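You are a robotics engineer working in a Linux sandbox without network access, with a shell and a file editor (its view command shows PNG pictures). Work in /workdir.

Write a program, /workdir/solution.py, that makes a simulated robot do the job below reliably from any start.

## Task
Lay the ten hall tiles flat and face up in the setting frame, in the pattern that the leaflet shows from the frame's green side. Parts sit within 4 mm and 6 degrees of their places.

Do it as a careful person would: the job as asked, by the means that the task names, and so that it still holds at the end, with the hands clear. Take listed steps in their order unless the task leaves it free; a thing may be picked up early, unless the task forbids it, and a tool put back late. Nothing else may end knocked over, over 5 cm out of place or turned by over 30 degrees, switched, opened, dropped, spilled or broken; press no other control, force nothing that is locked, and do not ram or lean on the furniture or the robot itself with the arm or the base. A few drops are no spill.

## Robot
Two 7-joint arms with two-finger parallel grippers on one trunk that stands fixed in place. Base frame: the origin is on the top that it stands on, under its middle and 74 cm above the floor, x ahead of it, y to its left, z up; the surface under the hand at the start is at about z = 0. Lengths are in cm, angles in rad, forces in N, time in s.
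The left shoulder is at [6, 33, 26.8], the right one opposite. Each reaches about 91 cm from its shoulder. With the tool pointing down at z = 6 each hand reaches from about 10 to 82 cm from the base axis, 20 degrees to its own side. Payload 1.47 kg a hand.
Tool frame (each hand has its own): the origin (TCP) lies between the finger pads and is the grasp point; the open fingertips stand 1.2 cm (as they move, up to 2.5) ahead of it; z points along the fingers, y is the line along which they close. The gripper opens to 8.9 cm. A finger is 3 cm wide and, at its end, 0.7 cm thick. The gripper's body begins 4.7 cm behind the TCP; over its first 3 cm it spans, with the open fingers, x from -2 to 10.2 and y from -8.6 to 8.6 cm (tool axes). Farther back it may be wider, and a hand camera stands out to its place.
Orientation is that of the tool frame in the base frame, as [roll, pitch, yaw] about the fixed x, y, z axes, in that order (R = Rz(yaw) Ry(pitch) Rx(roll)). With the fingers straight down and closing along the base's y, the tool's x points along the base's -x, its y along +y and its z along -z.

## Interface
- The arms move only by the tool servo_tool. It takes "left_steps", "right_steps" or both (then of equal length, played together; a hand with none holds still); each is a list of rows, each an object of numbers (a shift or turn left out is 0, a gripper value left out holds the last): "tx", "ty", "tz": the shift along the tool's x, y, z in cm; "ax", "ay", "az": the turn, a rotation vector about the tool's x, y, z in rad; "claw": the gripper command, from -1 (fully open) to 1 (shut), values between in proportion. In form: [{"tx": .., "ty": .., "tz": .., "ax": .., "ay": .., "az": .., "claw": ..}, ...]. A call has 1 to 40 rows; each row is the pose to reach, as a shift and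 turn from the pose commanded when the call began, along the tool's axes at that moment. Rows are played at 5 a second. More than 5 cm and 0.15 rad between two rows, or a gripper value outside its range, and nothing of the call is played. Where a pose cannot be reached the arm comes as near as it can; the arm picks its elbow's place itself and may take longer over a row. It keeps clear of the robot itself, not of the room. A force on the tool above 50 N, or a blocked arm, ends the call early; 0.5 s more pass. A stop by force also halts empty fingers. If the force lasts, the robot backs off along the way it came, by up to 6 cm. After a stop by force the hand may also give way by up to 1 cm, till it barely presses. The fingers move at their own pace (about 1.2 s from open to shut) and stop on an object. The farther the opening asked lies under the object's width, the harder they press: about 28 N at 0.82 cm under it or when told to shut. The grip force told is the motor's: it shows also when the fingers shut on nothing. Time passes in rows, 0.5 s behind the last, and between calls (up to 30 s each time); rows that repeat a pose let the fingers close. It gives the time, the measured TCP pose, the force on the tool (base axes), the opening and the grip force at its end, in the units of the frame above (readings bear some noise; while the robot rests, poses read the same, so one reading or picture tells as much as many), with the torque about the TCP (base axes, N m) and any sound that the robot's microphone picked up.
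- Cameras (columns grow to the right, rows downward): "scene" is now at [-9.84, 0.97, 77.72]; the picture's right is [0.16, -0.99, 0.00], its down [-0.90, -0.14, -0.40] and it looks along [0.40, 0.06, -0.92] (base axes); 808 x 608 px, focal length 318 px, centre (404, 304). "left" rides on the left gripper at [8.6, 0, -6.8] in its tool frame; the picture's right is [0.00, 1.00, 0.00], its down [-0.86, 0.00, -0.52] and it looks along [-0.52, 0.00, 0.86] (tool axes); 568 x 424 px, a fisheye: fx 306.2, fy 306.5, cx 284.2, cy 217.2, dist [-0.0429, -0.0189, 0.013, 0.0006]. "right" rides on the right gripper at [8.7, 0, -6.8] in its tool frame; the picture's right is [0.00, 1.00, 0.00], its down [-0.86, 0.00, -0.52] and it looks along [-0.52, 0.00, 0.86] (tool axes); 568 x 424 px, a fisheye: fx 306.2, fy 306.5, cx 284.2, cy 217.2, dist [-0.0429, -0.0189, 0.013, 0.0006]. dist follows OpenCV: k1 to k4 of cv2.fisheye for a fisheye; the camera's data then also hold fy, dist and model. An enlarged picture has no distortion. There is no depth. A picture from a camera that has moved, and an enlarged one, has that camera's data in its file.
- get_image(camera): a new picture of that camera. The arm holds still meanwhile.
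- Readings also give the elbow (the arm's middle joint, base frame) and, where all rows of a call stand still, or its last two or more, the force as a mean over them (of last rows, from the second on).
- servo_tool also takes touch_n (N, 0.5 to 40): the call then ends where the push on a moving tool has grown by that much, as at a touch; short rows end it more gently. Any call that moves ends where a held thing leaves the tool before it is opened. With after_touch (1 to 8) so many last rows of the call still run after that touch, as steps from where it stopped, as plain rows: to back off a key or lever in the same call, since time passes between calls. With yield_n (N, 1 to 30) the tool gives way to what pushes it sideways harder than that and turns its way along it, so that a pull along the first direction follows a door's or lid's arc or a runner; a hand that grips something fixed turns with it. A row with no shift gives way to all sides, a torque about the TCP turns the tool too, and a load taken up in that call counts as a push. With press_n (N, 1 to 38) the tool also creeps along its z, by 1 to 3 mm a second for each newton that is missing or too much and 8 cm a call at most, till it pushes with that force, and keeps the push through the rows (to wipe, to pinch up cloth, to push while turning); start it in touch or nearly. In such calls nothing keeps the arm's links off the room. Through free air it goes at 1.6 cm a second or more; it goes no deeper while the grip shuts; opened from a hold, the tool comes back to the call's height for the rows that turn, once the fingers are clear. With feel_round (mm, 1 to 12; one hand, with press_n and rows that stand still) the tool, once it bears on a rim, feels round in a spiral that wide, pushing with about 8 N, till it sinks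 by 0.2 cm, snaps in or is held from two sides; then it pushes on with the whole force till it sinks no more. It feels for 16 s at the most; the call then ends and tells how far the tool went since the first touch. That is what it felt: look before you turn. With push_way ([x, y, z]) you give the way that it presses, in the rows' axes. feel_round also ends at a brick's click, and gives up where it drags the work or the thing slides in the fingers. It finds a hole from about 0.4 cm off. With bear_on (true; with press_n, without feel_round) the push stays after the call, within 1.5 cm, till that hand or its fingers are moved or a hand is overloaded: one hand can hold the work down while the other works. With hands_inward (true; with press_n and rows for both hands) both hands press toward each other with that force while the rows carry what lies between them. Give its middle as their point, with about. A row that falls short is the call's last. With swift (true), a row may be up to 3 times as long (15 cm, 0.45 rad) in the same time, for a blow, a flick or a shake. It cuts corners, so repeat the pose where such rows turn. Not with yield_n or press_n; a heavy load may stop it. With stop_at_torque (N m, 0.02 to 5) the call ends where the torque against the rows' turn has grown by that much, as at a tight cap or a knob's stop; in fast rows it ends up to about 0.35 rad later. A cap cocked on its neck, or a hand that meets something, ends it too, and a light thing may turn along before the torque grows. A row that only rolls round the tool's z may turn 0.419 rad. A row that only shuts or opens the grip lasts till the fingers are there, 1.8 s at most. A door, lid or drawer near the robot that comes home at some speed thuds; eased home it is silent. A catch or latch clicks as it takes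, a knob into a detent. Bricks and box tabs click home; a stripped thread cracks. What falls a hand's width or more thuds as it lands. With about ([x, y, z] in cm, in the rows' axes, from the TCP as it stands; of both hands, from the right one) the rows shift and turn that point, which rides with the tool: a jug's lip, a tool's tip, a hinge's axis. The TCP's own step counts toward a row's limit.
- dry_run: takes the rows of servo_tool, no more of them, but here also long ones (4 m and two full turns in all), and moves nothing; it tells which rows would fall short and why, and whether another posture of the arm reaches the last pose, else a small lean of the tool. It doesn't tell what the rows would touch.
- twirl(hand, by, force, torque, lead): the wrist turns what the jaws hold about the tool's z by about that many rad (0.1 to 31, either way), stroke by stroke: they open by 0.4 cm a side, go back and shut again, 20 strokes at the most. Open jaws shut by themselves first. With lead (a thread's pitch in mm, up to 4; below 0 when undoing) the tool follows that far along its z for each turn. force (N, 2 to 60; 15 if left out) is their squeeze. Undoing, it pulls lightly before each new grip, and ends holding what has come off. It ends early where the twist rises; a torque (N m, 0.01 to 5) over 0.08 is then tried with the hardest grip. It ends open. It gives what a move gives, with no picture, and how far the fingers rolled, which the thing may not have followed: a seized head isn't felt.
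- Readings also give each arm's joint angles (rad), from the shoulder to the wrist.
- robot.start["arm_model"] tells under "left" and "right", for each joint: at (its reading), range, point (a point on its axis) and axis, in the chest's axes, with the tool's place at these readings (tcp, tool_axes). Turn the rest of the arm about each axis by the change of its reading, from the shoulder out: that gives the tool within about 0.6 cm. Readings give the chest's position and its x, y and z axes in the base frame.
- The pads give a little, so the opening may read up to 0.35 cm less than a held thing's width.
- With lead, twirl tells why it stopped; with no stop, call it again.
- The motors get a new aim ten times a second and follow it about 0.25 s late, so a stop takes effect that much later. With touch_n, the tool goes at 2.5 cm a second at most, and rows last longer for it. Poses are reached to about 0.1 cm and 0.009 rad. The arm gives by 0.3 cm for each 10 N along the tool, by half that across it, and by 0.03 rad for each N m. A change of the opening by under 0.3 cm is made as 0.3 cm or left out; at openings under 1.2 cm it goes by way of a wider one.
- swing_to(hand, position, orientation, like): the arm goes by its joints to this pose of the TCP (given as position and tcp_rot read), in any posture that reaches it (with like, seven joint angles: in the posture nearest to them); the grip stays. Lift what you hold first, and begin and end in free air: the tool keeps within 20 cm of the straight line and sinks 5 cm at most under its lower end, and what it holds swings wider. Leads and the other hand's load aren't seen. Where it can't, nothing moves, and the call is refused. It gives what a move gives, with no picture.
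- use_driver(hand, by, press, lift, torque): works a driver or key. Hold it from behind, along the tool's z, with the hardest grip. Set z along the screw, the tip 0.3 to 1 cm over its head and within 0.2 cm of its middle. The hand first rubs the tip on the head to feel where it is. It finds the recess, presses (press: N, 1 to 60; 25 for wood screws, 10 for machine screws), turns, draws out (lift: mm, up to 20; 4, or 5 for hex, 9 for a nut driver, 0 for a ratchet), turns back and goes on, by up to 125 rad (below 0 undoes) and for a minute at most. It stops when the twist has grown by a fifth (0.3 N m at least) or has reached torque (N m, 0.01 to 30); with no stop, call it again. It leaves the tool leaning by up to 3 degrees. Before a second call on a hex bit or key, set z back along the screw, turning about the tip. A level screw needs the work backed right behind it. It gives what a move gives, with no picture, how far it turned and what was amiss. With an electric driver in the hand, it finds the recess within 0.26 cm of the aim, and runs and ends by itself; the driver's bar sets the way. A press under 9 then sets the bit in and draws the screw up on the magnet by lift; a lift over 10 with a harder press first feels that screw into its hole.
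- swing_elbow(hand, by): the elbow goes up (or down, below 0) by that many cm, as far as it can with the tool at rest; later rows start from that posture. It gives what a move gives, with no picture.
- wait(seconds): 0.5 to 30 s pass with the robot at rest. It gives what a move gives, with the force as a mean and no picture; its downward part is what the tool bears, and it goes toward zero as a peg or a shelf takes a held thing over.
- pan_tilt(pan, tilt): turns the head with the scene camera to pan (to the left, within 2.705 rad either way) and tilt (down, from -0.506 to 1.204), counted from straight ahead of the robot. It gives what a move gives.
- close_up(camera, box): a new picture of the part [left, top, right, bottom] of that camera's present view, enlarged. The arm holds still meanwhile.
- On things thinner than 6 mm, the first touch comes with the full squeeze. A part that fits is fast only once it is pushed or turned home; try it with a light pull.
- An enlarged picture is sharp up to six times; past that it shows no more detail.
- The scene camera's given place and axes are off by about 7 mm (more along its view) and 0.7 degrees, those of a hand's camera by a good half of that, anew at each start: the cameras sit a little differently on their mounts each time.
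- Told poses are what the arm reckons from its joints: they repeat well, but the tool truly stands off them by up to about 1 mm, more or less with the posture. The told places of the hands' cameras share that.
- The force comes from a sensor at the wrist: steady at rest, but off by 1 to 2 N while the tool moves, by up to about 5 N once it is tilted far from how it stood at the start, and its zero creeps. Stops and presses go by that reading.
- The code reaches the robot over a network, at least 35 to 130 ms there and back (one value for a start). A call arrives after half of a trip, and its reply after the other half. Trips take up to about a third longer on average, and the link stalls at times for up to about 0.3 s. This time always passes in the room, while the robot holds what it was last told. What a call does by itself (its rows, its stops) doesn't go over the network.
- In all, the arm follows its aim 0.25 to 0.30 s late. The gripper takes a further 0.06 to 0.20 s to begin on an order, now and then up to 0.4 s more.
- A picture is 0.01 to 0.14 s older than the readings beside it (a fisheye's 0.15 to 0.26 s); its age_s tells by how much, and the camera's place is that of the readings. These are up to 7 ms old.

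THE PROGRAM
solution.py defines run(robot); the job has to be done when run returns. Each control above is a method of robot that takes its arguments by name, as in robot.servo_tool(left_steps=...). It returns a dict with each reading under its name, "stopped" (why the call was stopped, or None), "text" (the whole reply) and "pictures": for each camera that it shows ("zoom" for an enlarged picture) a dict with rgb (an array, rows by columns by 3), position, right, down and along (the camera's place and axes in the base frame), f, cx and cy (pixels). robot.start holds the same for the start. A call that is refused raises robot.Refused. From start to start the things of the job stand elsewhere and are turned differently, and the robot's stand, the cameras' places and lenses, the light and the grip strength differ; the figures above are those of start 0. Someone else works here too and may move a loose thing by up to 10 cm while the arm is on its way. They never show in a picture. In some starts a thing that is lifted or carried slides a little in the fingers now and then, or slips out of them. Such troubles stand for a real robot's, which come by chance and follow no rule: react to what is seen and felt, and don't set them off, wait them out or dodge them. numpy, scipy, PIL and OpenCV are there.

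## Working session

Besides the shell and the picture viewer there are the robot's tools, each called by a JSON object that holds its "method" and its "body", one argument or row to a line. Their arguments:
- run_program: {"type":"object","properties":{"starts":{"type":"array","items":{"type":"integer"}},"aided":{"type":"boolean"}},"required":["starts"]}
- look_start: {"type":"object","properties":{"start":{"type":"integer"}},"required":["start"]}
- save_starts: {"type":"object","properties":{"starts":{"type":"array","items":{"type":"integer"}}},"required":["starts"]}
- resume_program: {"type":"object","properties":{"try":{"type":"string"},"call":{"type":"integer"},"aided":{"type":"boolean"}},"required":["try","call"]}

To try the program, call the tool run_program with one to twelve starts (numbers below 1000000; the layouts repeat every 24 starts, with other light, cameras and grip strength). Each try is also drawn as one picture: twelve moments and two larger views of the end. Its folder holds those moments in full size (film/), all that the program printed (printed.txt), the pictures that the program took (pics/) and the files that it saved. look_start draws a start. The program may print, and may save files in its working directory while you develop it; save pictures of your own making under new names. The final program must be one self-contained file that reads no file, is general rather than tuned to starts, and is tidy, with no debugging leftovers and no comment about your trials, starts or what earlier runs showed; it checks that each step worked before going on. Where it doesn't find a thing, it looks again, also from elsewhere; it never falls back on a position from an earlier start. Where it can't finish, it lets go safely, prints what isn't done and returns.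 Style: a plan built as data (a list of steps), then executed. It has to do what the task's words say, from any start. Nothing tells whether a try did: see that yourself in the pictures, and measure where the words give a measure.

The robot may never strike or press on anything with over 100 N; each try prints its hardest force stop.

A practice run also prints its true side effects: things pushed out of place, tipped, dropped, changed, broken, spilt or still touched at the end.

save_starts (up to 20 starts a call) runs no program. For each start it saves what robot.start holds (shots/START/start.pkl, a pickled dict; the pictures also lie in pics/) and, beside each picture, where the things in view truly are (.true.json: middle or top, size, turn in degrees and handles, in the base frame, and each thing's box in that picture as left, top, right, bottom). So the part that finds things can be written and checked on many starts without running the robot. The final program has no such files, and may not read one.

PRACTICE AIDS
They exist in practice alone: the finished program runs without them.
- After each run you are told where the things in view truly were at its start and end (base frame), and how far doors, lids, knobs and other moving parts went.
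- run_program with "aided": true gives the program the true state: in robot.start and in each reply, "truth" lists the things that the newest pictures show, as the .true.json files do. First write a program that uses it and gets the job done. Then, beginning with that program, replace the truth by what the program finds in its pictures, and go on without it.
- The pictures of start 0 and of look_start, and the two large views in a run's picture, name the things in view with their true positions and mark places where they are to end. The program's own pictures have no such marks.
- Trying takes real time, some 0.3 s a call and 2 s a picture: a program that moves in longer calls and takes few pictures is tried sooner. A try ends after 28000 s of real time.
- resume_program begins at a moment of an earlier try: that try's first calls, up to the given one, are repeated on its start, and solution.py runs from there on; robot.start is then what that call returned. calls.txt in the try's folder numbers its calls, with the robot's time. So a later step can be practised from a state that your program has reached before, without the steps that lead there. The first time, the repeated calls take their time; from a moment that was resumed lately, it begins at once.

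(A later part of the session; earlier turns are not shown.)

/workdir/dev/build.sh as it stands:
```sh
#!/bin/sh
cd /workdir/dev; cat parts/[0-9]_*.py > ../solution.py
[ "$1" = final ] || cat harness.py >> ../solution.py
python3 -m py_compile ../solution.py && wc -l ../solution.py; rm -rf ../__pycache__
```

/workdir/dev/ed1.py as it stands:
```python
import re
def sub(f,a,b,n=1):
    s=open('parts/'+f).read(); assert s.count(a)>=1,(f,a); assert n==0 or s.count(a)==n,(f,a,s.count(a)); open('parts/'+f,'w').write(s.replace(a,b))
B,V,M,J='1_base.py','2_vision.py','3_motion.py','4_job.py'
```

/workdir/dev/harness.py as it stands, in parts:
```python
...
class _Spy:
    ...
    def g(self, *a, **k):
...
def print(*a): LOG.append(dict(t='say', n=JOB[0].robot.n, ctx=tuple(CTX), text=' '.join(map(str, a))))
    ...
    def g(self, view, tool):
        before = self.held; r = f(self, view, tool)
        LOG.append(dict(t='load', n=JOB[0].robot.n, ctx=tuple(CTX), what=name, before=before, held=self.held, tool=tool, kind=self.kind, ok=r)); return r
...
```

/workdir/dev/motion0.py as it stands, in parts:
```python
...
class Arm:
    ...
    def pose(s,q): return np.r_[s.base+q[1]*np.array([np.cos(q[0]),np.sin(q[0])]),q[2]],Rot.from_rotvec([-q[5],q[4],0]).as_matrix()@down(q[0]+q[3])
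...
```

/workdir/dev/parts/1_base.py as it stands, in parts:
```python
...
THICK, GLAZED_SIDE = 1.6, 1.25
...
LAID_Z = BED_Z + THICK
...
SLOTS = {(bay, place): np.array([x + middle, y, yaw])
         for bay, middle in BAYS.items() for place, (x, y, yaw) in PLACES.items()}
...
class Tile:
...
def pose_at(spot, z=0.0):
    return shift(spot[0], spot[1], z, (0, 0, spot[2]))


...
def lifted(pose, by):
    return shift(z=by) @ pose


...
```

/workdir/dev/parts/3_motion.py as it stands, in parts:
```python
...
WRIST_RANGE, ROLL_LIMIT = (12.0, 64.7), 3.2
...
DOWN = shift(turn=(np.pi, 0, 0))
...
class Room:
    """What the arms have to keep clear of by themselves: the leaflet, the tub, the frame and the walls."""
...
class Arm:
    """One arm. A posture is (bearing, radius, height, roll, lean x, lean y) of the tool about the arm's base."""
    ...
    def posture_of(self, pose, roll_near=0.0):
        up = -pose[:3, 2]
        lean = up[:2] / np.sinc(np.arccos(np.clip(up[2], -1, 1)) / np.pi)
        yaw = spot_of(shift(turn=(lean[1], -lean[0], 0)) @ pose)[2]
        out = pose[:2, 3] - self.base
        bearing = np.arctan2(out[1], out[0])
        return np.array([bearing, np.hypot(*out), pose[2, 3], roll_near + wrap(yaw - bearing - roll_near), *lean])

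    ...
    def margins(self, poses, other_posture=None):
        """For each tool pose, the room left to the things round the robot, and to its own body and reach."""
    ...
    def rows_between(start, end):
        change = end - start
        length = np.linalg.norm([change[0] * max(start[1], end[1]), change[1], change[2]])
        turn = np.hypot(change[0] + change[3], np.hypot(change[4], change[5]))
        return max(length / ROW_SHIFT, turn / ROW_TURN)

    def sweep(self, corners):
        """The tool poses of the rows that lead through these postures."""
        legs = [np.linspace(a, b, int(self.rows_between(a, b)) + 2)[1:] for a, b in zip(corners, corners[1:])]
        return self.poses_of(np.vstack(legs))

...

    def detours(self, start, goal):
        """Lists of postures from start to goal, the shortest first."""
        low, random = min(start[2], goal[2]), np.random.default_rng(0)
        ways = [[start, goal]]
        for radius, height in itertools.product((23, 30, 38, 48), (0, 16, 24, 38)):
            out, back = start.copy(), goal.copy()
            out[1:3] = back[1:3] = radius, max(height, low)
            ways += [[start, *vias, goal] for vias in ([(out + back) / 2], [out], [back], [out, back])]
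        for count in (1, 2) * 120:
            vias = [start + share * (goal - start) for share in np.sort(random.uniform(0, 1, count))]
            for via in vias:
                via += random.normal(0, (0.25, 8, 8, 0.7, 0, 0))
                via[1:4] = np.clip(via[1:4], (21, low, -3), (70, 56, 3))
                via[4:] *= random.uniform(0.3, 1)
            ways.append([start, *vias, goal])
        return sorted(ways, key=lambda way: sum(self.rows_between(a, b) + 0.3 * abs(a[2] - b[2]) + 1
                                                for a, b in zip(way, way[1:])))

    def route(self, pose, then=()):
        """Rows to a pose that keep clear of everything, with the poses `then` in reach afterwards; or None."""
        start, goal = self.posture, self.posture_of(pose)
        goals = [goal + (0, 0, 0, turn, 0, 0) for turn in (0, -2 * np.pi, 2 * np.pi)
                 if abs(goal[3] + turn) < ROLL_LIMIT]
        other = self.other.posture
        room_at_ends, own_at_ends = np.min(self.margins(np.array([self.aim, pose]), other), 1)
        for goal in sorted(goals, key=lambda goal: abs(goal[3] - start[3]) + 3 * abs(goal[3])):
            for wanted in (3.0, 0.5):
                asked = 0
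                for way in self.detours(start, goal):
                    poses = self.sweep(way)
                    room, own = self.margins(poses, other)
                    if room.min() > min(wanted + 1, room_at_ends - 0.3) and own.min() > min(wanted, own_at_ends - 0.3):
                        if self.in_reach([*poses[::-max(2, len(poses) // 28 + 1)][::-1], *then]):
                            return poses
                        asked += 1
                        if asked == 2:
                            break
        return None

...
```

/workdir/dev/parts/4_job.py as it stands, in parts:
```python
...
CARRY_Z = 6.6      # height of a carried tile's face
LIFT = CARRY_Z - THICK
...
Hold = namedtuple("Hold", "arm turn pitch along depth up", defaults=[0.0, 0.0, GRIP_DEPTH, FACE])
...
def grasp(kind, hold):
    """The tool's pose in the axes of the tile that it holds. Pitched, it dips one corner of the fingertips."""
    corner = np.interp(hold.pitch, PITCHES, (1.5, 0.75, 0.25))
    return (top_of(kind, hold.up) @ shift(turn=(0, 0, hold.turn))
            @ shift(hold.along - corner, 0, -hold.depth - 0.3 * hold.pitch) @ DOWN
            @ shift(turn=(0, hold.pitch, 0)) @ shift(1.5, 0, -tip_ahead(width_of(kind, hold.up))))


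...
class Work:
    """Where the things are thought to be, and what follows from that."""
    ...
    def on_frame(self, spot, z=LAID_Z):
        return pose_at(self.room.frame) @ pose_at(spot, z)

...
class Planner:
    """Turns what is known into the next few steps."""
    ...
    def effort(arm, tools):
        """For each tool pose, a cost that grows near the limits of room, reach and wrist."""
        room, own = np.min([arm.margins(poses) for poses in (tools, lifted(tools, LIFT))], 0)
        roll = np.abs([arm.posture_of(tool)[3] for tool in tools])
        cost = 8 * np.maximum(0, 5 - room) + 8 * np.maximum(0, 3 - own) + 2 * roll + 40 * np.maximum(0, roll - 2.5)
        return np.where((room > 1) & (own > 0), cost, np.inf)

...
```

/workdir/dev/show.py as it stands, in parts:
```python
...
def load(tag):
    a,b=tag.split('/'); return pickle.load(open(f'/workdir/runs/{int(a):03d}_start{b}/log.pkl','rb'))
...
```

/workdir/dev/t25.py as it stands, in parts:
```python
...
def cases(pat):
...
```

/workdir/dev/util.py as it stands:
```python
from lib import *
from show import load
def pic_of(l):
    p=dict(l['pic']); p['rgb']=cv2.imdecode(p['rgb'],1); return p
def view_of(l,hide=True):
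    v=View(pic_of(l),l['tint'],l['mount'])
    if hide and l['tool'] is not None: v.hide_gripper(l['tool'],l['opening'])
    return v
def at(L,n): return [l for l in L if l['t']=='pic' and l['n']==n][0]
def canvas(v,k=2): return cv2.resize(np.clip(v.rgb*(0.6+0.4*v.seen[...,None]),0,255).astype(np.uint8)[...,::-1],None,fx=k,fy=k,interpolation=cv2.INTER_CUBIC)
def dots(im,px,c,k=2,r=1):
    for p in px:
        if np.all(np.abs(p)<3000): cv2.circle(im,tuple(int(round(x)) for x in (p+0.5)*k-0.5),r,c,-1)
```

```bash
cd /workdir/dev; cat parts/1_base.py; cat harness.py; cat show.py; cat meas.py
```

```text
"""Lays the ten hall tiles in the setting frame, in the pattern that the leaflet shows.

Lengths are in cm and angles in rad. A pose is a 4 x 4 matrix; a spot is (x, y, yaw) on the table.
"""
import contextlib
import itertools
from collections import Counter, namedtuple
from dataclasses import dataclass

import cv2
import numpy as np
from scipy.spatial.transform import Rotation

# ---------------------------------------------------------------------------- the things
# A tile's origin is the middle of its face; a mitred tile has its short side towards +y.
THICK, GLAZED_SIDE = 1.6, 1.25
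MITRED = np.array([(-4.9, -1.25), (4.9, -1.25), (4.9, -1.12), (2.53, 1.25), (-2.53, 1.25), (-4.9, -1.12)])
SQUARE = np.array([(-2.5, -2.5), (2.5, -2.5), (2.5, 2.5), (-2.5, 2.5)])
OUTLINE = {"black": MITRED, "cream": MITRED, "red": SQUARE, "blue": SQUARE}
WIDTH = {kind: np.ptp(outline[:, 1]) for kind, outline in OUTLINE.items()}
FACE, BACK, SHORT_EDGE, LONG_EDGE = "face", "back", "short edge", "long edge"
EDGE_WAY = {FACE: 0, BACK: 0, SHORT_EDGE: 1, LONG_EDGE: -1}

# The frame's origin is on the table under its middle; its green side is towards -y.
BOARD, RAILS, BAY = (14.5, 9.5), (12.4, 7.0), 5.2
BED_Z, RAIL_Z = 1.85, 2.6
LAID_Z = BED_Z + THICK
BAYS = {"left": -5.4, "right": 5.4}
PLACES = {"left": (-3.85, 0, -np.pi / 2), "far": (0, 3.85, np.pi), "middle": (0, 0, 0),
          "right": (3.85, 0, np.pi / 2), "near": (0, -3.85, 0)}
SLOTS = {(bay, place): np.array([x + middle, y, yaw])
         for bay, middle in BAYS.items() for place, (x, y, yaw) in PLACES.items()}

# The leaflet faces its -y and leans back; its last panel shows the finished frame from above.
SHEET_WIDTH, SHEET_LENGTH, SHEET_LEAN, SHEET_FOOT = 42.0, 30.0, 0.5, 9.65
PANEL_MIDDLE, PANEL_SCALE = (13.4, 4.5), 0.364
TUB_RADIUS, TUB_HEIGHT = 4.8, 7.5


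class Stuck(Exception):
    """The job cannot go on."""


class Setback(Exception):
    """A step did not work out and has to be tried anew."""


@dataclass(eq=False)
class Tile:
    kind: str
    pose: np.ndarray
    score: float = 1.0
    blur: float = 0.0  # size of a pixel at the tile, in the picture that it was found in
    up: str = FACE     # the side that is uppermost


# ---------------------------------------------------------------------------- geometry
def wrap(angle):
    return (angle + np.pi) % (2 * np.pi) - np.pi


def whole_quarters(angle):
    return round(angle / (np.pi / 2)) * np.pi / 2


def heading(angle):
    return np.stack([np.cos(angle), np.sin(angle)], -1)


def shift(x=0.0, y=0.0, z=0.0, turn=(0.0, 0.0, 0.0)):
    pose = np.eye(4)
    pose[:3, :3] = Rotation.from_rotvec(turn).as_matrix()
    pose[:3, 3] = x, y, z
    return pose


def pose_at(spot, z=0.0):
    return shift(spot[0], spot[1], z, (0, 0, spot[2]))


def poses_at(rows):
    """Poses from rows of (x, y, z, yaw, tilt about its own x, tilt about its own y)."""
    poses = np.tile(np.eye(4), (len(rows), 1, 1))
    poses[:, :3, :3] = Rotation.from_euler("ZXY", rows[:, 3:]).as_matrix()
    poses[:, :3, 3] = rows[:, :3]
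    return poses


def lifted(pose, by):
    return shift(z=by) @ pose


def spot_of(pose):
    return np.array([pose[0, 3], pose[1, 3], np.arctan2(pose[1, 0], pose[0, 0])])


def carry(pose, points):
    return points @ pose[:3, :3].T + pose[:3, 3]


def spread(spots, points):
    """The points (m, 2 or 3) of a thing at each of its spots (n, 3), as an (n, m, ...) array."""
    spots = np.atleast_2d(spots)
    cos, sin = np.cos(spots[:, 2:3]), np.sin(spots[:, 2:3])
    out = np.broadcast_to(points, (len(spots),) + points.shape[-2:]).astype(float)
    out[..., 0] = spots[:, 0:1] + cos * points[..., 0] - sin * points[..., 1]
    out[..., 1] = spots[:, 1:2] + sin * points[..., 0] + cos * points[..., 1]
    return out


def raised(points, z):
    return np.concatenate([points, np.broadcast_to(z, points.shape[:-1])[..., None]], -1)


def lattice(*axes):
    return np.stack(np.meshgrid(*axes, indexing="ij"), -1).reshape(-1, len(axes))


def box(half_x, half_y, x=0.0, y=0.0):
    return np.array([(-1, -1), (1, -1), (1, 1), (-1, 1)]) * (half_x, half_y) + (x, y)


def normals_of(outline):
    sides = np.roll(outline, -1, 0) - outline
    return sides[:, ::-1] * (1, -1) / np.linalg.norm(sides, axis=1, keepdims=True)


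def rim(outline, spacing, skip):
    """Points along an outline, leaving out `skip` at each corner, and the outward normal at each."""
    points, normals = [], []
    for a, b, normal in zip(outline, np.roll(outline, -1, 0), normals_of(outline)):
        length = np.linalg.norm(b - a)
        if length > 2 * skip:
            along = np.linspace(skip, length - skip, max(2, round(length / spacing)))
            points += list(a + np.outer(along / length, b - a))
            normals += [normal] * len(along)
    return np.array(points), np.array(normals)


def gap(outline, other, offsets=((0.0, 0.0),)):
    """Distance between two convex outlines (below 0 where they overlap), for each offset of the first."""
    axes = np.vstack([normals_of(other), -normals_of(outline)])
    apart = (outline @ axes.T).min(0) - (other @ axes.T).max(0)
    return (apart + np.asarray(offsets) @ axes.T).max(1)


def shadow(points):
    """The outline of some points, seen from above."""
    return cv2.convexHull(points[:, :2].astype(np.float32))[:, 0].astype(float)


def corners_of(tile):
    return carry(tile.pose, np.vstack([raised(OUTLINE[tile.kind], z) for z in (0, -THICK)]))


def footprint(tile):
    return shadow(corners_of(tile))


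def overlap(tile, other):
    return gap(footprint(tile), footprint(other))[0] < -0.8


def distance(tile, other):
    return np.linalg.norm((tile.pose - other.pose)[:2, 3])


def top_of(kind, up):
    """The pose of a side of a tile in the tile's axes; its z points out of the tile."""
    if up == BACK:
        return shift(z=-THICK, turn=(0, np.pi, 0))
    way = EDGE_WAY[up]
    return shift(0, way * WIDTH[kind] / 2, -abs(way) * THICK / 2, (-way * np.pi / 2, 0, 0))


def height_of(kind, up):
    return WIDTH[kind] if EDGE_WAY[up] else THICK


def width_of(kind, up):
    return THICK if EDGE_WAY[up] else WIDTH[kind]


def tip_ahead(opening):
    """How far the fingertips stand ahead of the tool's origin."""
    return np.interp(opening, (0, 2.4, 3.1, 4.4, 5.8, 7.4, 8.9), (2.44, 2.53, 2.49, 2.38, 2.17, 1.8, 1.24))


def search(score, start, steps, counts, rounds=3):
    """Coarse-to-fine grid search; `score` rates an array of parameter rows."""
    best, steps = np.array(start, float), np.array(steps, float)
    for _ in range(rounds):
        grid = best + lattice(*[np.arange(-n, n + 1) for n in counts]) * steps
        marks = np.concatenate([score(part) for part in np.array_split(grid, len(grid) // 4000 + 1)])
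        best, steps, counts = grid[marks.argmax()], steps / 2.5, [min(n, 3) for n in counts]
    return best, marks.max()


def climb(score, start, steps):
    """Walks uphill from grid point to neighbouring grid point, then again in shorter steps."""
    best, around = np.array(start, float), lattice(*[(0, -1, 1)] * len(steps))
    for size in (1.0, 0.5):
        for _ in range(8):
            marks = score(best + size * around * steps)
            best += size * around[marks.argmax()] * steps
            if marks.argmax() == 0:
                break
    return best, marks.max()




# ============================================================ DEV HARNESS (not part of the final file)
import pickle, traceback, time
_run = run
LOG = []
class _Spy:
    def __init__(s, robot): s._r = robot; s.start = robot.start; s.Refused = robot.Refused; s.last = dict(robot.start); s.n = 0; s.dry = 0; s.truth = robot.start.get('truth')
    def __getattr__(s, name):
        f = getattr(s._r, name)
        def call(**k):
            r = f(**k); s.n += 1
            if name == 'dry_run':
                s.dry += 1
                if not r['text'].startswith('every row'): LOG.append(dict(t='dry', n=s.n, text=r['text'][:400], ctx=tuple(CTX)))
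            elif r.get('pictures'):
                for c, p in r['pictures'].items():
                    q = dict(p); q['rgb'] = cv2.imencode('.png', p['rgb'])[1]
                    j = JOB[0]; a = {x.name: x for x in j.arms}.get(c)
                    LOG.append(dict(t='pic', n=s.n, cam=c, pic=q, ctx=tuple(CTX), truth=r.get('truth'), frame=j.room.frame, laid=dict(j.work.laid), leaflet=j.room.leaflet, tiles=[(t.kind, t.pose, t.score) for t in j.work.tiles],
                                    tool=a and a.tool, opening=a and a.opening, mount=a.mount if a else j.scene_mount, tint=a.tint if a else j.scene_tint,
                                    held=a and a.load and a.load.held, load=a and a.load and a.load.kind))
            else:
                s.last.update(r)
                LOG.append(dict(t='move', n=s.n, ctx=tuple(CTX), touch=k.get('touch_n'), rows=len(k.get('left_steps') or k.get('right_steps') or []), arm='left' if 'left_steps' in k else 'right',
                                call=name, r={a: b for a, b in r.items() if a not in ('pictures', 'text', 'arm_model', 'truth')}, text=r['text'].split('clock')[0][:300]))
            return r
        return call
CTX = []; JOB = []
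def _short(x):
    if isinstance(x, Arm): return x.name[0]
    if isinstance(x, Hold): return '%s/%d/%.1f' % (x.arm.name[0], round(np.degrees(x.turn)), x.pitch)
    if isinstance(x, Tile): return '%s(%.1f,%.1f,%.1f t%.0f %s s%.2f)' % (x.kind, *x.pose[:3, 3], np.degrees(np.arccos(min(1, x.pose[2, 2]))), x.up, x.score)
    if isinstance(x, np.ndarray): return str(x.round(1).tolist()) if x.size < 4 else 'T'
    if isinstance(x, tuple): return '-'.join(map(str, x))
    return type(x).__name__ if not isinstance(x, (str, int, float)) else str(x)
def _trace(cls, name):
    f = getattr(cls, name)
    if isinstance(vars(cls)[name], staticmethod): f = (lambda h: lambda self, *a, **k: h(*a, **k))(f)
    def g(self, *a, **k):
        if cls is Job and not JOB: JOB.append(self)
        CTX.append(name + ' ' + ' '.join(map(_short, a)))
        LOG.append(dict(t='step', n=self.robot.n, ctx=tuple(CTX)))
        try: return f(self, *a, **k)
        except (Setback, Stuck) as e:
            if not hasattr(e, 'seen'): e.seen = 1; LOG.append(dict(t='err', n=self.robot.n, ctx=tuple(CTX), text=str(e)))
            raise
        finally: CTX.pop()
    setattr(cls, name, g)
for _n in vars(Job).copy():
    if _n in 'leave_start survey read_leaflet hunt calibrate try_reach take take_stray put_down drag set_in check_laid get_clear park inspect find_near shove settle give_up'.split(): _trace(Job, _n)
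_print = print
def print(*a): LOG.append(dict(t='say', n=JOB[0].robot.n, ctx=tuple(CTX), text=' '.join(map(str, a))))
def _note(name):
    f = getattr(Load, name)
    def g(self, view, tool):
        before = self.held; r = f(self, view, tool)
        LOG.append(dict(t='load', n=JOB[0].robot.n, ctx=tuple(CTX), what=name, before=before, held=self.held, tool=tool, kind=self.kind, ok=r)); return r
    setattr(Load, name, g)
_note('learn'); _note('track')
def _verdict(truth):
    if not any('frame' in t['name'] for t in truth or []): return 'NO TRUTH'
    f = [t for t in truth if 'frame' in t['name']][0]; out = []; ok = 0
    want = dict(zip(SLOTS, 'black black red cream cream cream cream blue black black'.split()))
    best = None
    for flip in (0, 180):
        F = np.linalg.inv(pose_at((*f['centre'][:2], np.radians(f['yaw'] + flip)))); errs = []
        for slot, spot in SLOTS.items():
            c = [(np.linalg.norm(carry(F, np.array(t['centre']))[:2] - spot[:2]), t) for t in truth if t['name'].startswith(want[slot])]
            d, t = min(c, key=lambda p: p[0]) if c else (9, None)
            errs.append((d, t and abs((t['yaw'] - f['yaw'] + 45) % 90 - 45), t and t['tilt'], t and t['centre'][2]))
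        if best is None or sum(e[0] for e in errs) < sum(e[0] for e in best): best = errs
    good = [e for e in best if e[0] < 0.4 and e[1] < 6 and e[2] < 2 and e[3] < 2.8]
    return 'GOOD %d worst %.2f %s' % (len(good), max([e[0] for e in good] + [0]), max([e[1] for e in good] + [0]))
def run(robot):
    spy = _Spy(robot); t0 = time.process_time()
    try: _run(spy)
    except Exception: _print(traceback.format_exc()[-900:])
    j = JOB[0]
    LOG.append(dict(t='end', n=spy.n, ctx=(), frame=j.room.frame, laid=j.work.laid, pattern=j.work.pattern))
    pickle.dump(LOG, open('log.pkl', 'wb'))
    if spy.truth: _print(_verdict(robot.get_image(camera='scene')['truth']), end=' ')
    _print('laid', len(j.work.laid), 'dry', spy.dry, 'cpu %.0f' % (time.process_time() - t0), 'setbacks', sum(l['t'] == 'err' for l in LOG), [l['text'] for l in LOG if l['t'] == 'say' and l['text'].startswith(('Stopped', 'Not'))])
import pickle,sys,glob,numpy as np
def load(tag):
    a,b=tag.split('/'); return pickle.load(open(f'/workdir/runs/{int(a):03d}_start{b}/log.pkl','rb'))
if __name__=='__main__':
    L=load(sys.argv[1]); lo,hi=(map(int,sys.argv[2].split('-')) if len(sys.argv)>2 else (0,1e9)); moves=len(sys.argv)>3
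    for l in L:
        if not lo<=l['n']<=hi: continue
        if l['t']=='step' and (moves or not l['ctx'][-1].startswith(('park','try_reach','check_laid','get_clear'))): print(l['n'],l['ctx'][-1])
        if l['t'] in('err','dry') or l['t']=='say' and not l['text'].startswith('Trying') and (moves or ' pat ' not in l['text'] and ' insp ' not in l['text']): print(l['n'],'  ',l['t'],l['text'][:170].replace('\n',' '))
        if l['t']=='move' and (moves or l['r']['stopped'] and not l['ctx'][-1].startswith('check_laid')):
            r=l['r'];a=l['arm']; print(l['n'],'   mv',a[0],l['rows'],r[a+'_position'],'F',r[a+'_contact_force'],'w',r[a+'_width'],(r['stopped'] or '').split('):')[-1][:32])
        if l['t']=='pic' and moves: print(l['n'],'   pic',l['cam'])
import sys,numpy as np
from lib import SLOTS
want=dict(zip(SLOTS,'k k r c c c c b k k'.split()))
# line: start | frame x y yaw | r k k c c b c c k k  (x y yaw each, told order)
for line in sys.stdin:
    if not line.strip(): continue
    v=[float(x) for x in line.replace('|',' ').replace(',',' ').split()]; s,f,T=v[0],v[1:4],np.array(v[4:]).reshape(10,3); kinds='rkkccbcckk'
    a=np.radians(f[2]); R=np.array([[np.cos(a),np.sin(a)],[-np.sin(a),np.cos(a)]]); P=(T[:,:2]-f[:2])@R.T
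    out=[]
    for slot,spot in SLOTS.items():
        i=min((i for i in range(10) if kinds[i]==want[slot]),key=lambda i:np.linalg.norm(P[i]-spot[:2]))
        per=90 if kinds[i] in 'rb' else 360
        out.append((np.linalg.norm(P[i]-spot[:2]),abs((T[i,2]-f[2]-np.degrees(spot[2])+per/2)%per-per/2)))
    out=np.array(out); print(int(s),'worst %.2f cm %.0f deg'%tuple(out.max(0)),out[:,0].round(2).tolist())
```

```bash
cd /workdir/dev; python3 show.py 26/2421 215-260 m | cut -c1-170; cat lib.py
```

```text
215    pic left
217    mv l 12 [38.66, -13.6, 12.95] F [0.0, -0.1, -0.1] w 2.97 
218    mv r 0 [26.26, -24.37, 56.0] F [-0.4, -0.3, 0.1] w 0.0 
219    pic left
221    mv l 12 [34.68, -8.16, 11.06] F [-0.4, -0.3, -0.3] w 2.99 
222    mv r 0 [26.26, -24.37, 56.0] F [-0.5, -0.3, 0.1] w 0.0 
223    pic left
224 take cream(-4.3,11.8,1.6 t0 face s0.96) l/0/0.0
224 park r
224 park l
226    mv l 18 [26.32, 24.44, 56.0] F [-0.3, -0.6, 0.0] w 2.99 
228    mv l 30 [-4.29, 11.81, 8.48] F [0.2, 0.0, -0.3] w 4.88 
229    mv r 0 [26.26, -24.37, 56.0] F [-0.6, -0.4, 0.0] w 0.0 
230    pic left
231    mv l 2 [-4.39, 11.61, 5.28] F [0.1, -0.4, -0.1] w 4.88 
232    mv l 8 [-4.44, 11.55, 3.48] F [0.4, -0.7, 0.1] w 4.88 
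233    mv l 2 [-4.44, 11.56, 3.46] F [0.1, -0.6, -0.1] w 2.48 
234    mv r 0 [26.26, -24.37, 56.0] F [-0.4, -0.4, 0.0] w 0.0 
235    pic left
236    mv l 3 [-4.41, 11.58, 8.44] F [0.1, -0.3, -0.7] w 2.48 
236 set_in right-left l/0/0.0
236    err the left arm has no way there
236 get_clear 
236 put_down l [15.0, 12.0, 5.5]
236    err the left arm has no way there
236 get_clear 
236 put_down l [15.0, 12.0, 4.7]
236    err the left arm has no way there
236 get_clear 
236 put_down l [6.0, 12.0, 0.8]
236    err the left arm has no way there
236 get_clear 
236 put_down l [15.0, 12.0, 0.0]
236    err the left arm has no way there
236 get_clear 
236 put_down l [15.0, 12.0, 0.8]
236    err the left arm has no way there
236 get_clear 
236 put_down l [15.0, 12.0, 3.1]
238    mv l 9 [15.32, 12.06, 8.39] F [0.6, -0.5, -0.9] w 2.48 
239    mv l 2 [15.2, 12.05, 5.96] F [-0.4, -0.2, -0.7] w 2.48 
240    mv l 12 [15.2, 11.97, 3.44] F [0.3, -0.4, 0.1] w 2.48  the force on the tool changed b
241    mv l 2 [15.2, 11.97, 3.44] F [0.2, -0.5, -0.3] w 3.2 
242    mv l 4 [15.28, 11.98, 5.94] F [0.1, -0.5, -0.2] w 3.2 
243    mv l 2 [15.26, 12.04, 8.94] F [-0.1, -0.6, -0.2] w 3.2 
243 try_reach right-left r/180/0.0
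243 park l
245    mv l 22 [26.29, 24.47, 56.0] F [0.1, -0.5, -0.1] w 3.2 
246 take cream(15.0,12.0,1.6 t0 face s0.80) r/180/0.0
246 park l
248    mv r 20 [14.77, 11.74, 8.21] F [-0.4, -0.5, -0.1] w 4.83 
249    mv r 0 [14.83, 11.74, 8.26] F [-0.4, -0.5, -0.1] w 4.83 
250    pic right
251    mv r 2 [14.7, 12.11, 5.29] F [-0.6, -0.4, 0.2] w 4.83 
252    mv r 8 [14.74, 12.03, 3.49] F [-0.5, -0.4, 0.0] w 4.83 
253    mv r 2 [14.73, 12.02, 3.49] F [-0.3, -0.6, -0.1] w 2.53 
254    mv r 0 [14.72, 12.03, 3.49] F [-0.4, -0.5, -0.1] w 2.53 
255    pic right
256    mv r 3 [14.77, 11.98, 8.51] F [-0.5, -0.7, -0.9] w 2.53 
256 set_in right-left r/180/0.0
258    mv r 11 [39.11, -11.34, 8.42] F [-0.4, -0.3, -0.5] w 2.48 
259    mv r 0 [39.09, -11.35, 8.4] F [-0.4, -0.4, -0.7] w 2.48 
260    pic right
import glob
for f in sorted(glob.glob('/workdir/dev/parts/[0-9]_*.py')): exec(compile(open(f).read(),f,'exec'),globals())
```

```bash
cd /workdir/dev; cat > t36.py <<'EOF'
from lib import *
from show import load
import pickle,glob
L=load('26/2421')
st=pickle.load(open(sorted(glob.glob('/workdir/shots/*/start.pkl'))[0],'rb'))
rd=dict(st)
for l in L:
    if l['n']<=236 and l['t']=='move': rd.update(l['r'])
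    if l['n']<=236 and l['t']=='pic': pic=l
class R:
    Refused=Exception
    def dry_run(s,**k): return dict(text='every row is in reach')
room=Room(); room.frame=pic['frame']; room.leaflet=pic['leaflet']
arms=[Arm(R(),rd,n,room) for n in('left','right')]; arms[0].other,arms[1].other=arms[::-1]
a=arms[0]; print(a.base,a.posture,a.joints, room.frame, room.leaflet)
print('margins at start',a.margins(np.array([a.aim]),a.other.posture))
w=Work(); w.room=room
tool=w.on_frame(SLOTS['right','left'])@grasp('cream',Hold(a,0.0))
goal=lifted(tool,CARRY_Z-LAID_Z)
print(a.posture_of(goal), a.margins(np.array([goal]),a.other.posture))
r=a.route(goal); print(None if r is None else len(r))
start=a.posture; g=a.posture_of(goal)
for gg in [g+(0,0,0,t,0,0) for t in (0,-2*np.pi,2*np.pi) if abs(g[3]+t)<ROLL_LIMIT]:
    res=[]
    for way in a.detours(start,gg):
        p=a.sweep(way); ro,ow=a.margins(p,a.other.posture); res.append((ow.min(),ro.min(),ow.argmin(),len(p)))
    res.sort(reverse=True); print(gg,np.round(res[:4],2))
EOF
python3 t36.py
```

```text
[ 5.99 33.  ] [-2.02279908e+00  2.38112662e+01  8.44000000e+00 -9.75197325e-01
 -1.46530001e-03 -3.84187955e-03] [1.635, -0.639, 0.492, 3.005, 0.421, 0.764, -1.271] [38.13928978 -9.83320031 -0.93050277] [61.9         1.22       -0.72279633]
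margins at start (array([27.67092212]), array([0.05034999]))
[-9.27031365e-01  5.51061281e+01  8.47428571e+00 -1.57426773e+00
  7.31641809e-17 -9.82069268e-17] (array([8.92428571]), array([18.37833427]))
30
[-9.27031365e-01  5.51061281e+01  8.47428571e+00 -1.57426773e+00
  7.31641809e-17 -9.82069268e-17] [[ 0.17  8.92  2.   30.  ]
 [-0.91  8.92  5.   24.  ]
 [-1.27  8.92  6.   21.  ]
 [-1.29  8.91  1.   19.  ]]
```

```bash
cd /workdir/dev; cat > t37.py <<'EOF'
exec(open('t36.py').read().split("print('margins at start'")[0])
import time
w=Work(); w.room=room
def make(radii,lowclip):
    def detours(self,start,goal):
        low, random = min(start[2], goal[2]), np.random.default_rng(0)
        ways = [[start, goal]]
        for radius, height in itertools.product(radii, (0, 16, 24, 38)):
            out, back = start.copy(), goal.copy()
            out[1:3] = back[1:3] = radius, max(height, low)
            ways += [[start, *vias, goal] for vias in ([(out + back) / 2], [out], [back], [out, back])]
        for count in (1, 2) * 120:
            vias = [start + share * (goal - start) for share in np.sort(random.uniform(0, 1, count))]
            for via in vias:
                via += random.normal(0, (0.25, 8, 8, 0.7, 0, 0))
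                via[1:4] = np.clip(via[1:4], (lowclip, low, -3), (70, 56, 3))
                via[4:] *= random.uniform(0.3, 1)
            ways.append([start, *vias, goal])
        return sorted(ways, key=lambda way: sum(self.rows_between(a, b) + 0.3 * abs(a[2] - b[2]) + 1 for a, b in zip(way, way[1:])))
    return detours
rng=np.random.default_rng(1); cases=[]
while len(cases)<60:
    p=rng.uniform((-12,7),(12,24)); yaw=rng.uniform(-np.pi,np.pi)
    t=Tile('cream',pose_at((*p,yaw),THICK)); tool=t.pose@grasp('cream',Hold(a,0.0))
    c=Planner.effort(a,np.array([tool]))[0]
    if c<np.inf and a.margins(np.array([lifted(tool,LIFT)]))[1][0]<2.5: cases.append((tool,rng.uniform(-np.pi,np.pi)))
for name,d in (('old',make((23,30,38,48),21)),('20',make((20,23,30,38,48),21)),('19',make((19,23,30,38,48),19))):
    Arm.detours=d; bad=0; t0=time.time()
    for tool,y in cases:
        a.aim=lifted(tool,LIFT); a.readings['left_joint angles']=[0]*6+[float(a.posture_of(a.aim)[3])]
        goal=pose_at((38,-5,y),8.4)@DOWN
        bad+=a.route(goal) is None
    print(name,bad,len(cases),time.time()-t0)
EOF
python3 t37.py
```

```text
[ 5.99 33.  ] [-2.02279908e+00  2.38112662e+01  8.44000000e+00 -9.75197325e-01
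 -1.46530001e-03 -3.84187955e-03] [1.635, -0.639, 0.492, 3.005, 0.421, 0.764, -1.271] [38.13928978 -9.83320031 -0.93050277] [61.9         1.22       -0.72279633]
old 9 60 20.965508699417114
20 5 60 12.946375846862793
19 1 60 9.385580062866211
```

```bash
cd /workdir/dev; python3 - <<'EOF'
exec(open('ed1.py').read())
sub(M,'''    def detours(self, start, goal):
        """Lists of postures from start to goal, the shortest first."""''','''    def detours(self, start, goal, tightest):
        """Lists of postures from start to goal, down to about the radius `tightest`; the shortest first."""''')
sub(M,'itertools.product((23, 30, 38, 48), (0, 16, 24, 38))','itertools.product((tightest, 30, 38, 48), (0, 16, 24, 38))')
sub(M,'np.clip(via[1:4], (21, low, -3), (70, 56, 3))','np.clip(via[1:4], (tightest - 2, low, -3), (70, 56, 3))')
sub(M,'''            for wanted in (3.0, 0.5):
                asked = 0
                for way in self.detours(start, goal):''','''            for wanted, tightest in ((3.0, 23), (0.5, 23), (0.5, 19)):
                asked = 0
                for way in self.detours(start, goal, tightest):''')
EOF
cat > t38.py <<'EOF'
exec(open('t37.py').read().split("for name,d in")[0])
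bad=0;t0=time.time()
for tool,y in cases:
    a.aim=lifted(tool,LIFT); a.readings['left_joint angles']=[0]*6+[float(a.posture_of(a.aim)[3])]
    bad+=a.route(pose_at((38,-5,y),8.4)@DOWN) is None
print(bad,time.time()-t0); print(st['arm_model']['left']['range'])
EOF
python3 t38.py; ./build.sh
```

```text
[ 5.99 33.  ] [-2.02279908e+00  2.38112662e+01  8.44000000e+00 -9.75197325e-01
 -1.46530001e-03 -3.84187955e-03] [1.635, -0.639, 0.492, 3.005, 0.421, 0.764, -1.271] [38.13928978 -9.83320031 -0.93050277] [61.9         1.22       -0.72279633]
1 24.193358182907104
[[-3.05433, 3.05433], [-2.02458, 2.05949], [-3.05433, 3.05433], [-0.05236, 3.15905], [-3.05433, 3.05433], [-1.65806, 3.10669], [-3.05433, 3.05433]]
2108 ../solution.py
```

{"method": "run_program", "body": {
  "starts": [2421,117,2427],
  "aided": true
}}

```text
start 2421: the program ran to its end; ended at 702 s after 469 calls; force stops 0; side effects: none; picture: runs/027_start2421/film.png
truly, at the start (base frame, cm): tile setting frame middle [38.2, -9.8, 1.3], turned -53.0 degrees; red flower tile middle [63.2, -25.7, 0.8], turned -148.0 degrees; black mitred tile middle [16.8, -17.0, 0.8], turned 175.0 degrees; black mitred tile middle [66.9, -42.0, 0.8], turned -15.0 degrees; cream mitred tile middle [23.7, -39.2, 0.8], turned -178.0 degrees; cream mitred tile middle [29.0, 20.3, 0.8], turned -125.0 degrees; blue flower tile middle [10.0, 3.0, 0.8], turned -38.0 degrees; cream mitred tile middle [-4.7, 11.6, 0.8], turned -174.0 degrees; cream mitred tile middle [48.1, -39.8, 0.8], turned 144.0 degrees; black mitred tile middle [27.1, -23.0, 0.8], turned 149.0 degrees; black mitred tile middle [31.9, -52.0, 0.8], turned -67.0 degrees; hall tile leaflet middle [61.2, 1.3, 13.3], turned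 -41.0 degrees
truly, at the end (base frame, cm): tile setting frame middle [38.2, -9.8, 1.3], turned -53.0 degrees; red flower tile middle [35.0, -5.3, 2.7], turned 36.0 degrees; black mitred tile middle [38.4, -16.6, 2.7], turned -53.0 degrees; black mitred tile middle [38.0, -2.9, 2.7], turned 127.0 degrees; cream mitred tile middle [44.5, -11.7, 2.7], turned 127.0 degrees; cream mitred tile middle [31.9, -7.7, 2.7], turned -54.0 degrees; blue flower tile middle [41.5, -13.9, 2.7], turned -53.0 degrees; cream mitred tile middle [39.2, -10.9, 2.7], turned -143.0 degrees; cream mitred tile middle [37.4, -8.4, 2.7], turned 38.0 degrees; black mitred tile middle [32.6, -2.3, 2.7], turned -143.0 degrees; black mitred tile middle [43.8, -17.0, 2.7], turned 37.0 degrees
GOOD 10 worst 0.27 1.0 laid 10 dry 75 cpu 55 setbacks 3 []

start 117: the program ran to its end; ended at 576 s after 383 calls; force stops 0; side effects: none; picture: runs/027_start117/film.png
truly, at the start (base frame, cm): tile setting frame middle [38.2, -9.8, 1.3], turned -53.0 degrees; red flower tile middle [63.2, -25.7, 0.8], turned -148.0 degrees; black mitred tile middle [16.8, -17.0, 0.8], turned 175.0 degrees; black mitred tile middle [66.9, -42.0, 0.8], turned -15.0 degrees; cream mitred tile middle [23.7, -39.2, 0.8], turned -178.0 degrees; cream mitred tile middle [29.0, 20.3, 0.8], turned -125.0 degrees; blue flower tile middle [10.0, 3.0, 0.8], turned -38.0 degrees; cream mitred tile middle [-4.7, 11.6, 0.8], turned -174.0 degrees; cream mitred tile middle [48.1, -39.8, 0.8], turned 144.0 degrees; black mitred tile middle [27.1, -23.0, 0.8], turned 149.0 degrees; black mitred tile middle [31.9, -52.0, 0.8], turned -67.0 degrees; hall tile leaflet middle [61.2, 1.3, 13.3], turned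 -41.0 degrees
truly, at the end (base frame, cm): tile setting frame middle [38.2, -9.8, 1.3], turned -53.0 degrees; red flower tile middle [35.1, -5.3, 2.7], turned -54.0 degrees; black mitred tile middle [38.5, -16.6, 2.7], turned -52.0 degrees; black mitred tile middle [37.9, -2.8, 2.7], turned 127.0 degrees; cream mitred tile middle [44.5, -11.7, 2.7], turned 127.0 degrees; cream mitred tile middle [31.8, -7.6, 2.7], turned -53.0 degrees; blue flower tile middle [41.5, -14.0, 2.7], turned -54.0 degrees; cream mitred tile middle [39.2, -11.0, 2.7], turned -143.0 degrees; cream mitred tile middle [37.3, -8.4, 2.7], turned 38.0 degrees; black mitred tile middle [32.6, -2.3, 2.7], turned -143.0 degrees; black mitred tile middle [43.9, -17.1, 2.7], turned 37.0 degrees
GOOD 10 worst 0.39 1.0 laid 10 dry 56 cpu 31 setbacks 2 []

start 2427: the program ran to its end; ended at 540 s after 372 calls; force stops 0; side effects: none; picture: runs/027_start2427/film.png
truly, at the start (base frame, cm): tile setting frame middle [30.1, -37.9, 1.3], turned 175.0 degrees; red flower tile middle [38.8, -58.7, 0.8], turned -166.0 degrees; black mitred tile middle [30.5, -12.8, 0.8], turned 18.0 degrees; black mitred tile middle [8.2, -52.6, 0.8], turned 60.0 degrees; cream mitred tile middle [27.9, -81.7, 0.8], turned -175.0 degrees; cream mitred tile middle [51.4, 7.3, 0.8], turned 143.0 degrees; blue flower tile middle [38.7, -4.4, 0.8], turned 76.0 degrees; cream mitred tile middle [5.6, -18.3, 0.8], turned -107.0 degrees; cream mitred tile middle [13.4, -67.1, 0.8], turned 110.0 degrees; black mitred tile middle [27.7, 3.8, 0.8], turned 105.0 degrees; black mitred tile middle [31.0, -64.1, 0.8], turned -103.0 degrees; tile sealer tub middle [66.0, 27.0, 3.8], turned -76.0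 degrees; hall tile leaflet middle [58.4, -35.4, 13.3], turned -93.0 degrees
truly, at the end (base frame, cm): tile setting frame middle [30.1, -37.9, 1.3], turned 175.0 degrees; red flower tile middle [35.7, -38.5, 2.7], turned -95.0 degrees; black mitred tile middle [39.4, -38.7, 2.7], turned 85.0 degrees; black mitred tile middle [25.4, -33.8, 2.7], turned 175.0 degrees; cream mitred tile middle [35.9, -34.5, 2.7], turned 175.0 degrees; cream mitred tile middle [28.6, -38.0, 2.7], turned 85.0 degrees; blue flower tile middle [24.8, -37.6, 2.7], turned 85.0 degrees; cream mitred tile middle [24.4, -41.4, 2.7], turned -5.0 degrees; cream mitred tile middle [31.7, -38.2, 2.7], turned -95.0 degrees; black mitred tile middle [21.0, -37.2, 2.7], turned -95.0 degrees; black mitred tile middle [35.3, -42.3, 2.7], turned -5.0 degrees
GOOD 9 worst 0.26 0.0 laid 10 dry 53 cpu 22 setbacks 0 []
```

```bash
cd /workdir/dev; cat errs.py; python3 errs.py 027 | cut -c1-220 | head -40; python3 show.py 27/2421 | grep -B1 err | cut -c1-150;  python3 show.py 27/117 | grep -B1 err | cut -c1-150
```

```text
import sys,glob,collections,re
from show import load
run=sys.argv[1]
for d in sorted(glob.glob(f'/workdir/runs/{int(run):03d}_start*'),key=lambda d:int(d.split('start')[1])):
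    s=d.split('start')[1]
    if len(sys.argv)>2 and s not in sys.argv[2:]: continue
    try: L=load(f'{run}/{s}')
    except Exception as e: print(s,'no log'); continue
    c=collections.OrderedDict()
    for l in L:
        if l['t']=='err': c.setdefault(l['ctx'][-1].split()[0]+': '+re.sub('(left|right|black|cream|red|blue) ','',l['text'])[4:48],[]).append(l['n'])
    print(s,'|',' | '.join(f'{k} {v[:4]}{"x%d"%len(v) if len(v)>4 else ""}' for k,v in c.items()))
117 | set_in: arm has no way there [203] | put_down: arm has no way there [203]
2421 | set_in: tile slipped out of the fingers [104] | take: grip on the tile failed [204] | set_in: arm has no way there [291]
2427 | 
104    mv r 13 [52.19, -13.89, 8.34] F [-0.1, -0.3, 0.0] w 3.96  the held thing left the tool; t
104    err the red tile slipped out of the fingers
--
197 take cream(29.2,19.7,1.6 t0 face s0.96) r/180/0.0
204    err the grip on the cream tile failed
--
291 set_in right-left l/0/0.0
291    err the left arm has no way there
203 set_in right-left l/0/0.0
203    err the left arm has no way there
203 put_down l [15.0, 12.0, 4.7]
203    err the left arm has no way there
```

```bash
cd /workdir/dev; grep -n "^def \|^class \|    def " parts/2_vision.py; sed -n '/^def refit_laid/,/^def [a-z]/p;/^class Load/,$p' parts/2_vision.py
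```

```text
2:def ramp(value, low, high):
6:class View:
9:    def __init__(self, picture, tint=None, mount=np.zeros(6)):
24:    def remount(self, mount):
28:    def hide_gripper(self, tool, opening):
36:    def sort_colours(self, tint):
63:    def pixels(self, points):
74:    def lookup(image, pixels):
80:    def sample(self, image, points):
83:    def match(self, colour, points):
87:    def cover(self, image, points, value):
93:    def hide(self, points):
96:    def pixel_size(self, point):
100:    def from_above(self, colour, z, cell):
107:def peaks(points, strength, least, apart):
118:def on_sheet(points):
124:def leaflet_corners(spot, half_width=SHEET_WIDTH / 2, middle=0.0):
129:def hide_leaflet(views, spot):
135:def find_leaflet(view):
138:    def rater(inset, outset):
148:def read_pattern(view, leaflet):
150:    def colours(spots, points):
155:    def rate(spots):
172:def wood_at(views, points):
176:def find_table(views, leaflet):
178:    def falls(normal, offsets, band):
201:def find_tub(view, table):
208:def within(table, points, margin):
212:def frame_rater(view):
224:def find_frame(view):
226:    def from_label(rows):
242:def tile_rater(views, maps, kind, up=FACE, band=0.2):
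254:    def rate(poses):
266:def fit_flat_tile(view, kind, seed):
270:    def best_near(row, steps, counts, rounds):
284:def find_tiles(view, allowed):
305:def unexplained(view, kind, up, known, near):
319:class Relief:
323:    def __init__(self, solids, near):
330:    def cells(self, points):
333:    def strain_rater(self, kind, up):
340:        def rate(poses):
349:def fit_stray(views, kind, up, known, near, relief):
358:    def resting(rate, weight):
372:def find_stray(views, kind, known, near, relief):
379:def refit_laid(views, tile, known):
392:def snap(view, signal, points, normals, reach):
410:def misfit(view, points, match):
414:def adjust(residuals, values, prior, leeway, scale):
425:def frame_edges():
440:def match_frame(view, spot, reach):
451:def frame_support(view, spot, match):
457:def fit_frame(view, rough):
468:def fit_mount(views, spot, frame_leeway):
472:    def residuals(values, pairs):
497:def tile_signal(view, kind):
503:def petal_edges():
515:def glaze_edges(view, kind, pose):
530:class Load:
533:    def __init__(self, tile, held, width):
539:    def slid(self, rows):
544:    def fit(self, view, tool, middle, counts, leeway):
548:        def rate(rows):
554:        def errors(values):
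565:    def learn(self, view, tool):
573:    def track(self, view, tool):
def refit_laid(views, tile, known):
    """A tile that lies flat on the frame's bed, measured anew near where it is thought to be."""
    maps = [unexplained(view, tile.kind, FACE, known, tile.pose[:2, 3]) for view in views]
    rate = tile_rater(views, maps, tile.kind, band=0.15)
    row, score = search(lambda rows: rate(tile.pose @ poses_at(rows)) - 0.03 * np.abs(rows) @ (1, 1, 0, 5, 0, 0),
                        np.zeros(6), (0.3, 0.3, 0, 0.06, 0, 0), (5, 5, 0, 5, 0, 0))
    return Tile(tile.kind, tile.pose @ poses_at(row[None])[0], score, 0.05)


# ---------------------------------------------------------------------------- measuring by edges
Match = namedtuple("Match", "pixels normals good")


def snap(view, signal, points, normals, reach):
class Load:
    """A tile in the fingers. Its edges in a first picture, as it still lies on the table, show how it slides later."""

    def __init__(self, tile, held, width):
        self.kind, self.up, self.origin = tile.kind, tile.up, tile.pose[:2, 3]
        self.held, self.width = held, width  # the tile's pose in the tool's axes, and its width between the fingers
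        self.points = self.normals = None
        self.bias = 0.0

    def slid(self, rows):
        """The poses after slides of (x, y, z, pitch, yaw) in the tool's axes."""
        slides = poses_at(np.column_stack([rows[:, :3] + self.held[:3, 3], rows[:, 4], 0 * rows[:, 0], rows[:, 3]]))
        return slides @ shift(*-self.held[:3, 3]) @ self.held

    def fit(self, view, tool, middle, counts, leeway):
        """The tile's pose, and the misfit of each edge point (nan where no edge shows)."""
        signal, points = tile_signal(view, self.kind), self.points

        def rate(rows):
            poses = tool @ self.slid(rows)
            inner, outer = (view.sample(signal, (points + step * self.normals) @ poses[:, :3, :3].swapaxes(1, 2)
                                        + poses[:, None, :3, 3]) for step in (-0.08, 0.08))
            return np.tanh((inner - outer) / 25).mean(1) - 0.012 * np.abs(rows / leeway).sum(1)

        def errors(values):
            pixels = view.pixels(carry(tool @ self.slid(values[None])[0], points))
            return ((pixels - match.pixels) * match.normals).sum(1) - self.bias

        values, _ = search(rate, middle, (0.1, 0.1, 0.1, 0.04, 0.02), counts, 2)
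        for reach in (3, 2):
            pose = tool @ self.slid(values[None])[0]
            match = snap(view, signal, carry(pose, points), self.normals @ pose[:3, :3].T, reach)
            values = adjust(lambda at: 0.4 * errors(at)[match.good], values, np.zeros(5), leeway, reach / 8)
        return self.slid(values[None])[0], np.where(match.good, errors(values), np.nan)

    def learn(self, view, tool):
        """Measures the tile as it lies flat on the table; tells whether it is there."""
        self.held = np.linalg.inv(tool) @ pose_at(spot_of(tool @ self.held), THICK)
        self.points, self.normals = glaze_edges(view, self.kind, tool @ self.held)
        self.held, errors = self.fit(view, tool, np.zeros(5), (6, 1, 0, 0, 1), (0.4, 0.15, 0.003, 0.001, 0.02))
        self.bias = np.nan_to_num(errors)
        return np.mean(np.abs(errors) < 1.5) > 0.35

    def track(self, view, tool):
        """Follows any slide of the tile since the last picture."""
        held, errors = self.fit(view, tool, (0, 0, 0.25, 0, 0), (4, 0, 5, 4, 0), (0.1, 0.02, 0.3, 0.02, 0.003))
        if np.mean(np.abs(errors) < 1) > 0.3:
            self.held = held
```

```bash
cd /workdir/dev; python3 show.py 27/2421 278-300 m | cut -c1-130; sed -e "s#26/2421#27/2421#; s#236#291#g" t36.py > t39.py; sed -i "s/a.detours(start,gg)/a.detours(start,gg,19)/" t39.py; python3 t39.py; cat pics.py
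```

```text
278    pic left
279 take cream(-4.3,11.7,1.6 t0 face s0.96) l/0/0.0
279 park r
279 park l
281    mv l 18 [26.25, 24.33, 56.05] F [0.0, -0.5, -0.3] w 2.97 
283    mv l 29 [-4.23, 11.77, 8.51] F [0.1, -0.5, 0.1] w 4.83 
284    mv r 0 [26.26, -24.44, 56.02] F [-0.4, -0.3, -0.3] w 0.0 
285    pic left
286    mv l 2 [-4.39, 11.61, 5.2] F [0.1, -0.1, 0.0] w 4.83 
287    mv l 8 [-4.4, 11.56, 3.48] F [0.0, -0.5, 0.1] w 4.83 
288    mv l 2 [-4.4, 11.56, 3.48] F [-0.2, -0.5, 0.1] w 2.48 
289    mv r 0 [26.26, -24.44, 56.02] F [-0.6, -0.2, -0.3] w 0.0 
290    pic left
291    mv l 3 [-4.4, 11.54, 8.44] F [-0.4, -0.8, -0.9] w 2.48 
291 set_in right-left l/0/0.0
291    err the left arm has no way there
291 get_clear 
291 put_down l [15.0, 12.0, 5.5]
293    mv l 31 [14.74, 12.13, 8.49] F [-0.1, -0.5, -0.9] w 2.48 
294    mv l 2 [14.73, 12.15, 6.07] F [0.2, -0.6, -0.9] w 2.48 
295    mv l 12 [14.78, 12.07, 3.45] F [-0.2, -0.5, 0.1] w 2.48  the force on the tool changed b
296    mv l 2 [14.78, 12.07, 3.45] F [-0.2, -0.4, 0.0] w 3.2 
297    mv l 4 [14.71, 12.11, 5.97] F [-0.1, 0.0, -0.3] w 3.2 
298    mv l 2 [14.7, 12.12, 8.95] F [0.0, -0.1, 0.4] w 3.2 
298 try_reach right-left l/180/0.0
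298 park r
299 take cream(15.0,12.0,1.6 t0 face s0.80) l/180/0.0
299 park r
[ 5.99 33.  ] [-2.02168905e+00  2.38428962e+01  8.44000000e+00 -9.80310953e-01
 -7.78160378e-04  5.53825249e-03] [1.679, -0.635, 0.445, 3.014, 0.38, 0.747, -1.243] [38.13424676 -9.81126348 -0.92957659] [61.98        1.3        -0.72199633]
margins at start (array([27.60438401]), array([0.06234609]))
[-9.26839505e-01  5.50855605e+01  8.47428571e+00 -1.57353341e+00
  7.32551070e-17 -9.81391213e-17] (array([8.92428571]), array([18.38743881]))
30
[-9.26839505e-01  5.50855605e+01  8.47428571e+00 -1.57353341e+00
  7.32551070e-17 -9.81391213e-17] [[ 1.65  8.91  0.   19.  ]
 [ 1.15  8.92  0.   20.  ]
 [ 0.81  8.92  0.   23.  ]
 [ 0.5   8.92  0.   29.  ]]
# usage: pics.py 12/1:286 12/0:427 ...  -> /tmp/a.png with held tile (green) and laid tiles (yellow) drawn
from util import *
import sys
ims=[]; cache={}
plain='-p' in sys.argv
for a in [a for a in sys.argv[1:] if a[0]!='-']:
    tag,n=a.split(':'); L=cache.get(tag) or cache.setdefault(tag,load(tag)); l=[l for l in L if l['t']=='pic' and l['n']>=int(n)][0]; v=view_of(l); v.seen[:]=1; k=1.6; im=canvas(v,k)
    pat=L[-1]['pattern']
    if l['load'] and not plain:
        dots(im,v.pixels(carry(l['tool']@l['held'],raised(rim(OUTLINE[l['load']],0.3,0)[0],0))),(0,255,0),k)
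    for slot,spot in l['laid'].items() if not plain else ():
        dots(im,v.pixels(carry(pose_at(l['frame'])@pose_at(spot,LAID_Z),raised(rim(OUTLINE[pat[slot]],0.4,0)[0],0))),(0,255,255),k)
    cv2.putText(im,tag+':%d'%l['n'],(10,30),0,1,(255,255,255),2); ims.append(cv2.resize(im,(908,678) if len(sys.argv)<7 else (680,508)))
w=2 if len(sys.argv)<7 else 3
while len(ims)%w and len(ims)>1: ims.append(ims[0]*0)
cv2.imwrite('/tmp/a.png',np.vstack([np.hstack(ims[i:i+w]) for i in range(0,len(ims),w)]))
```

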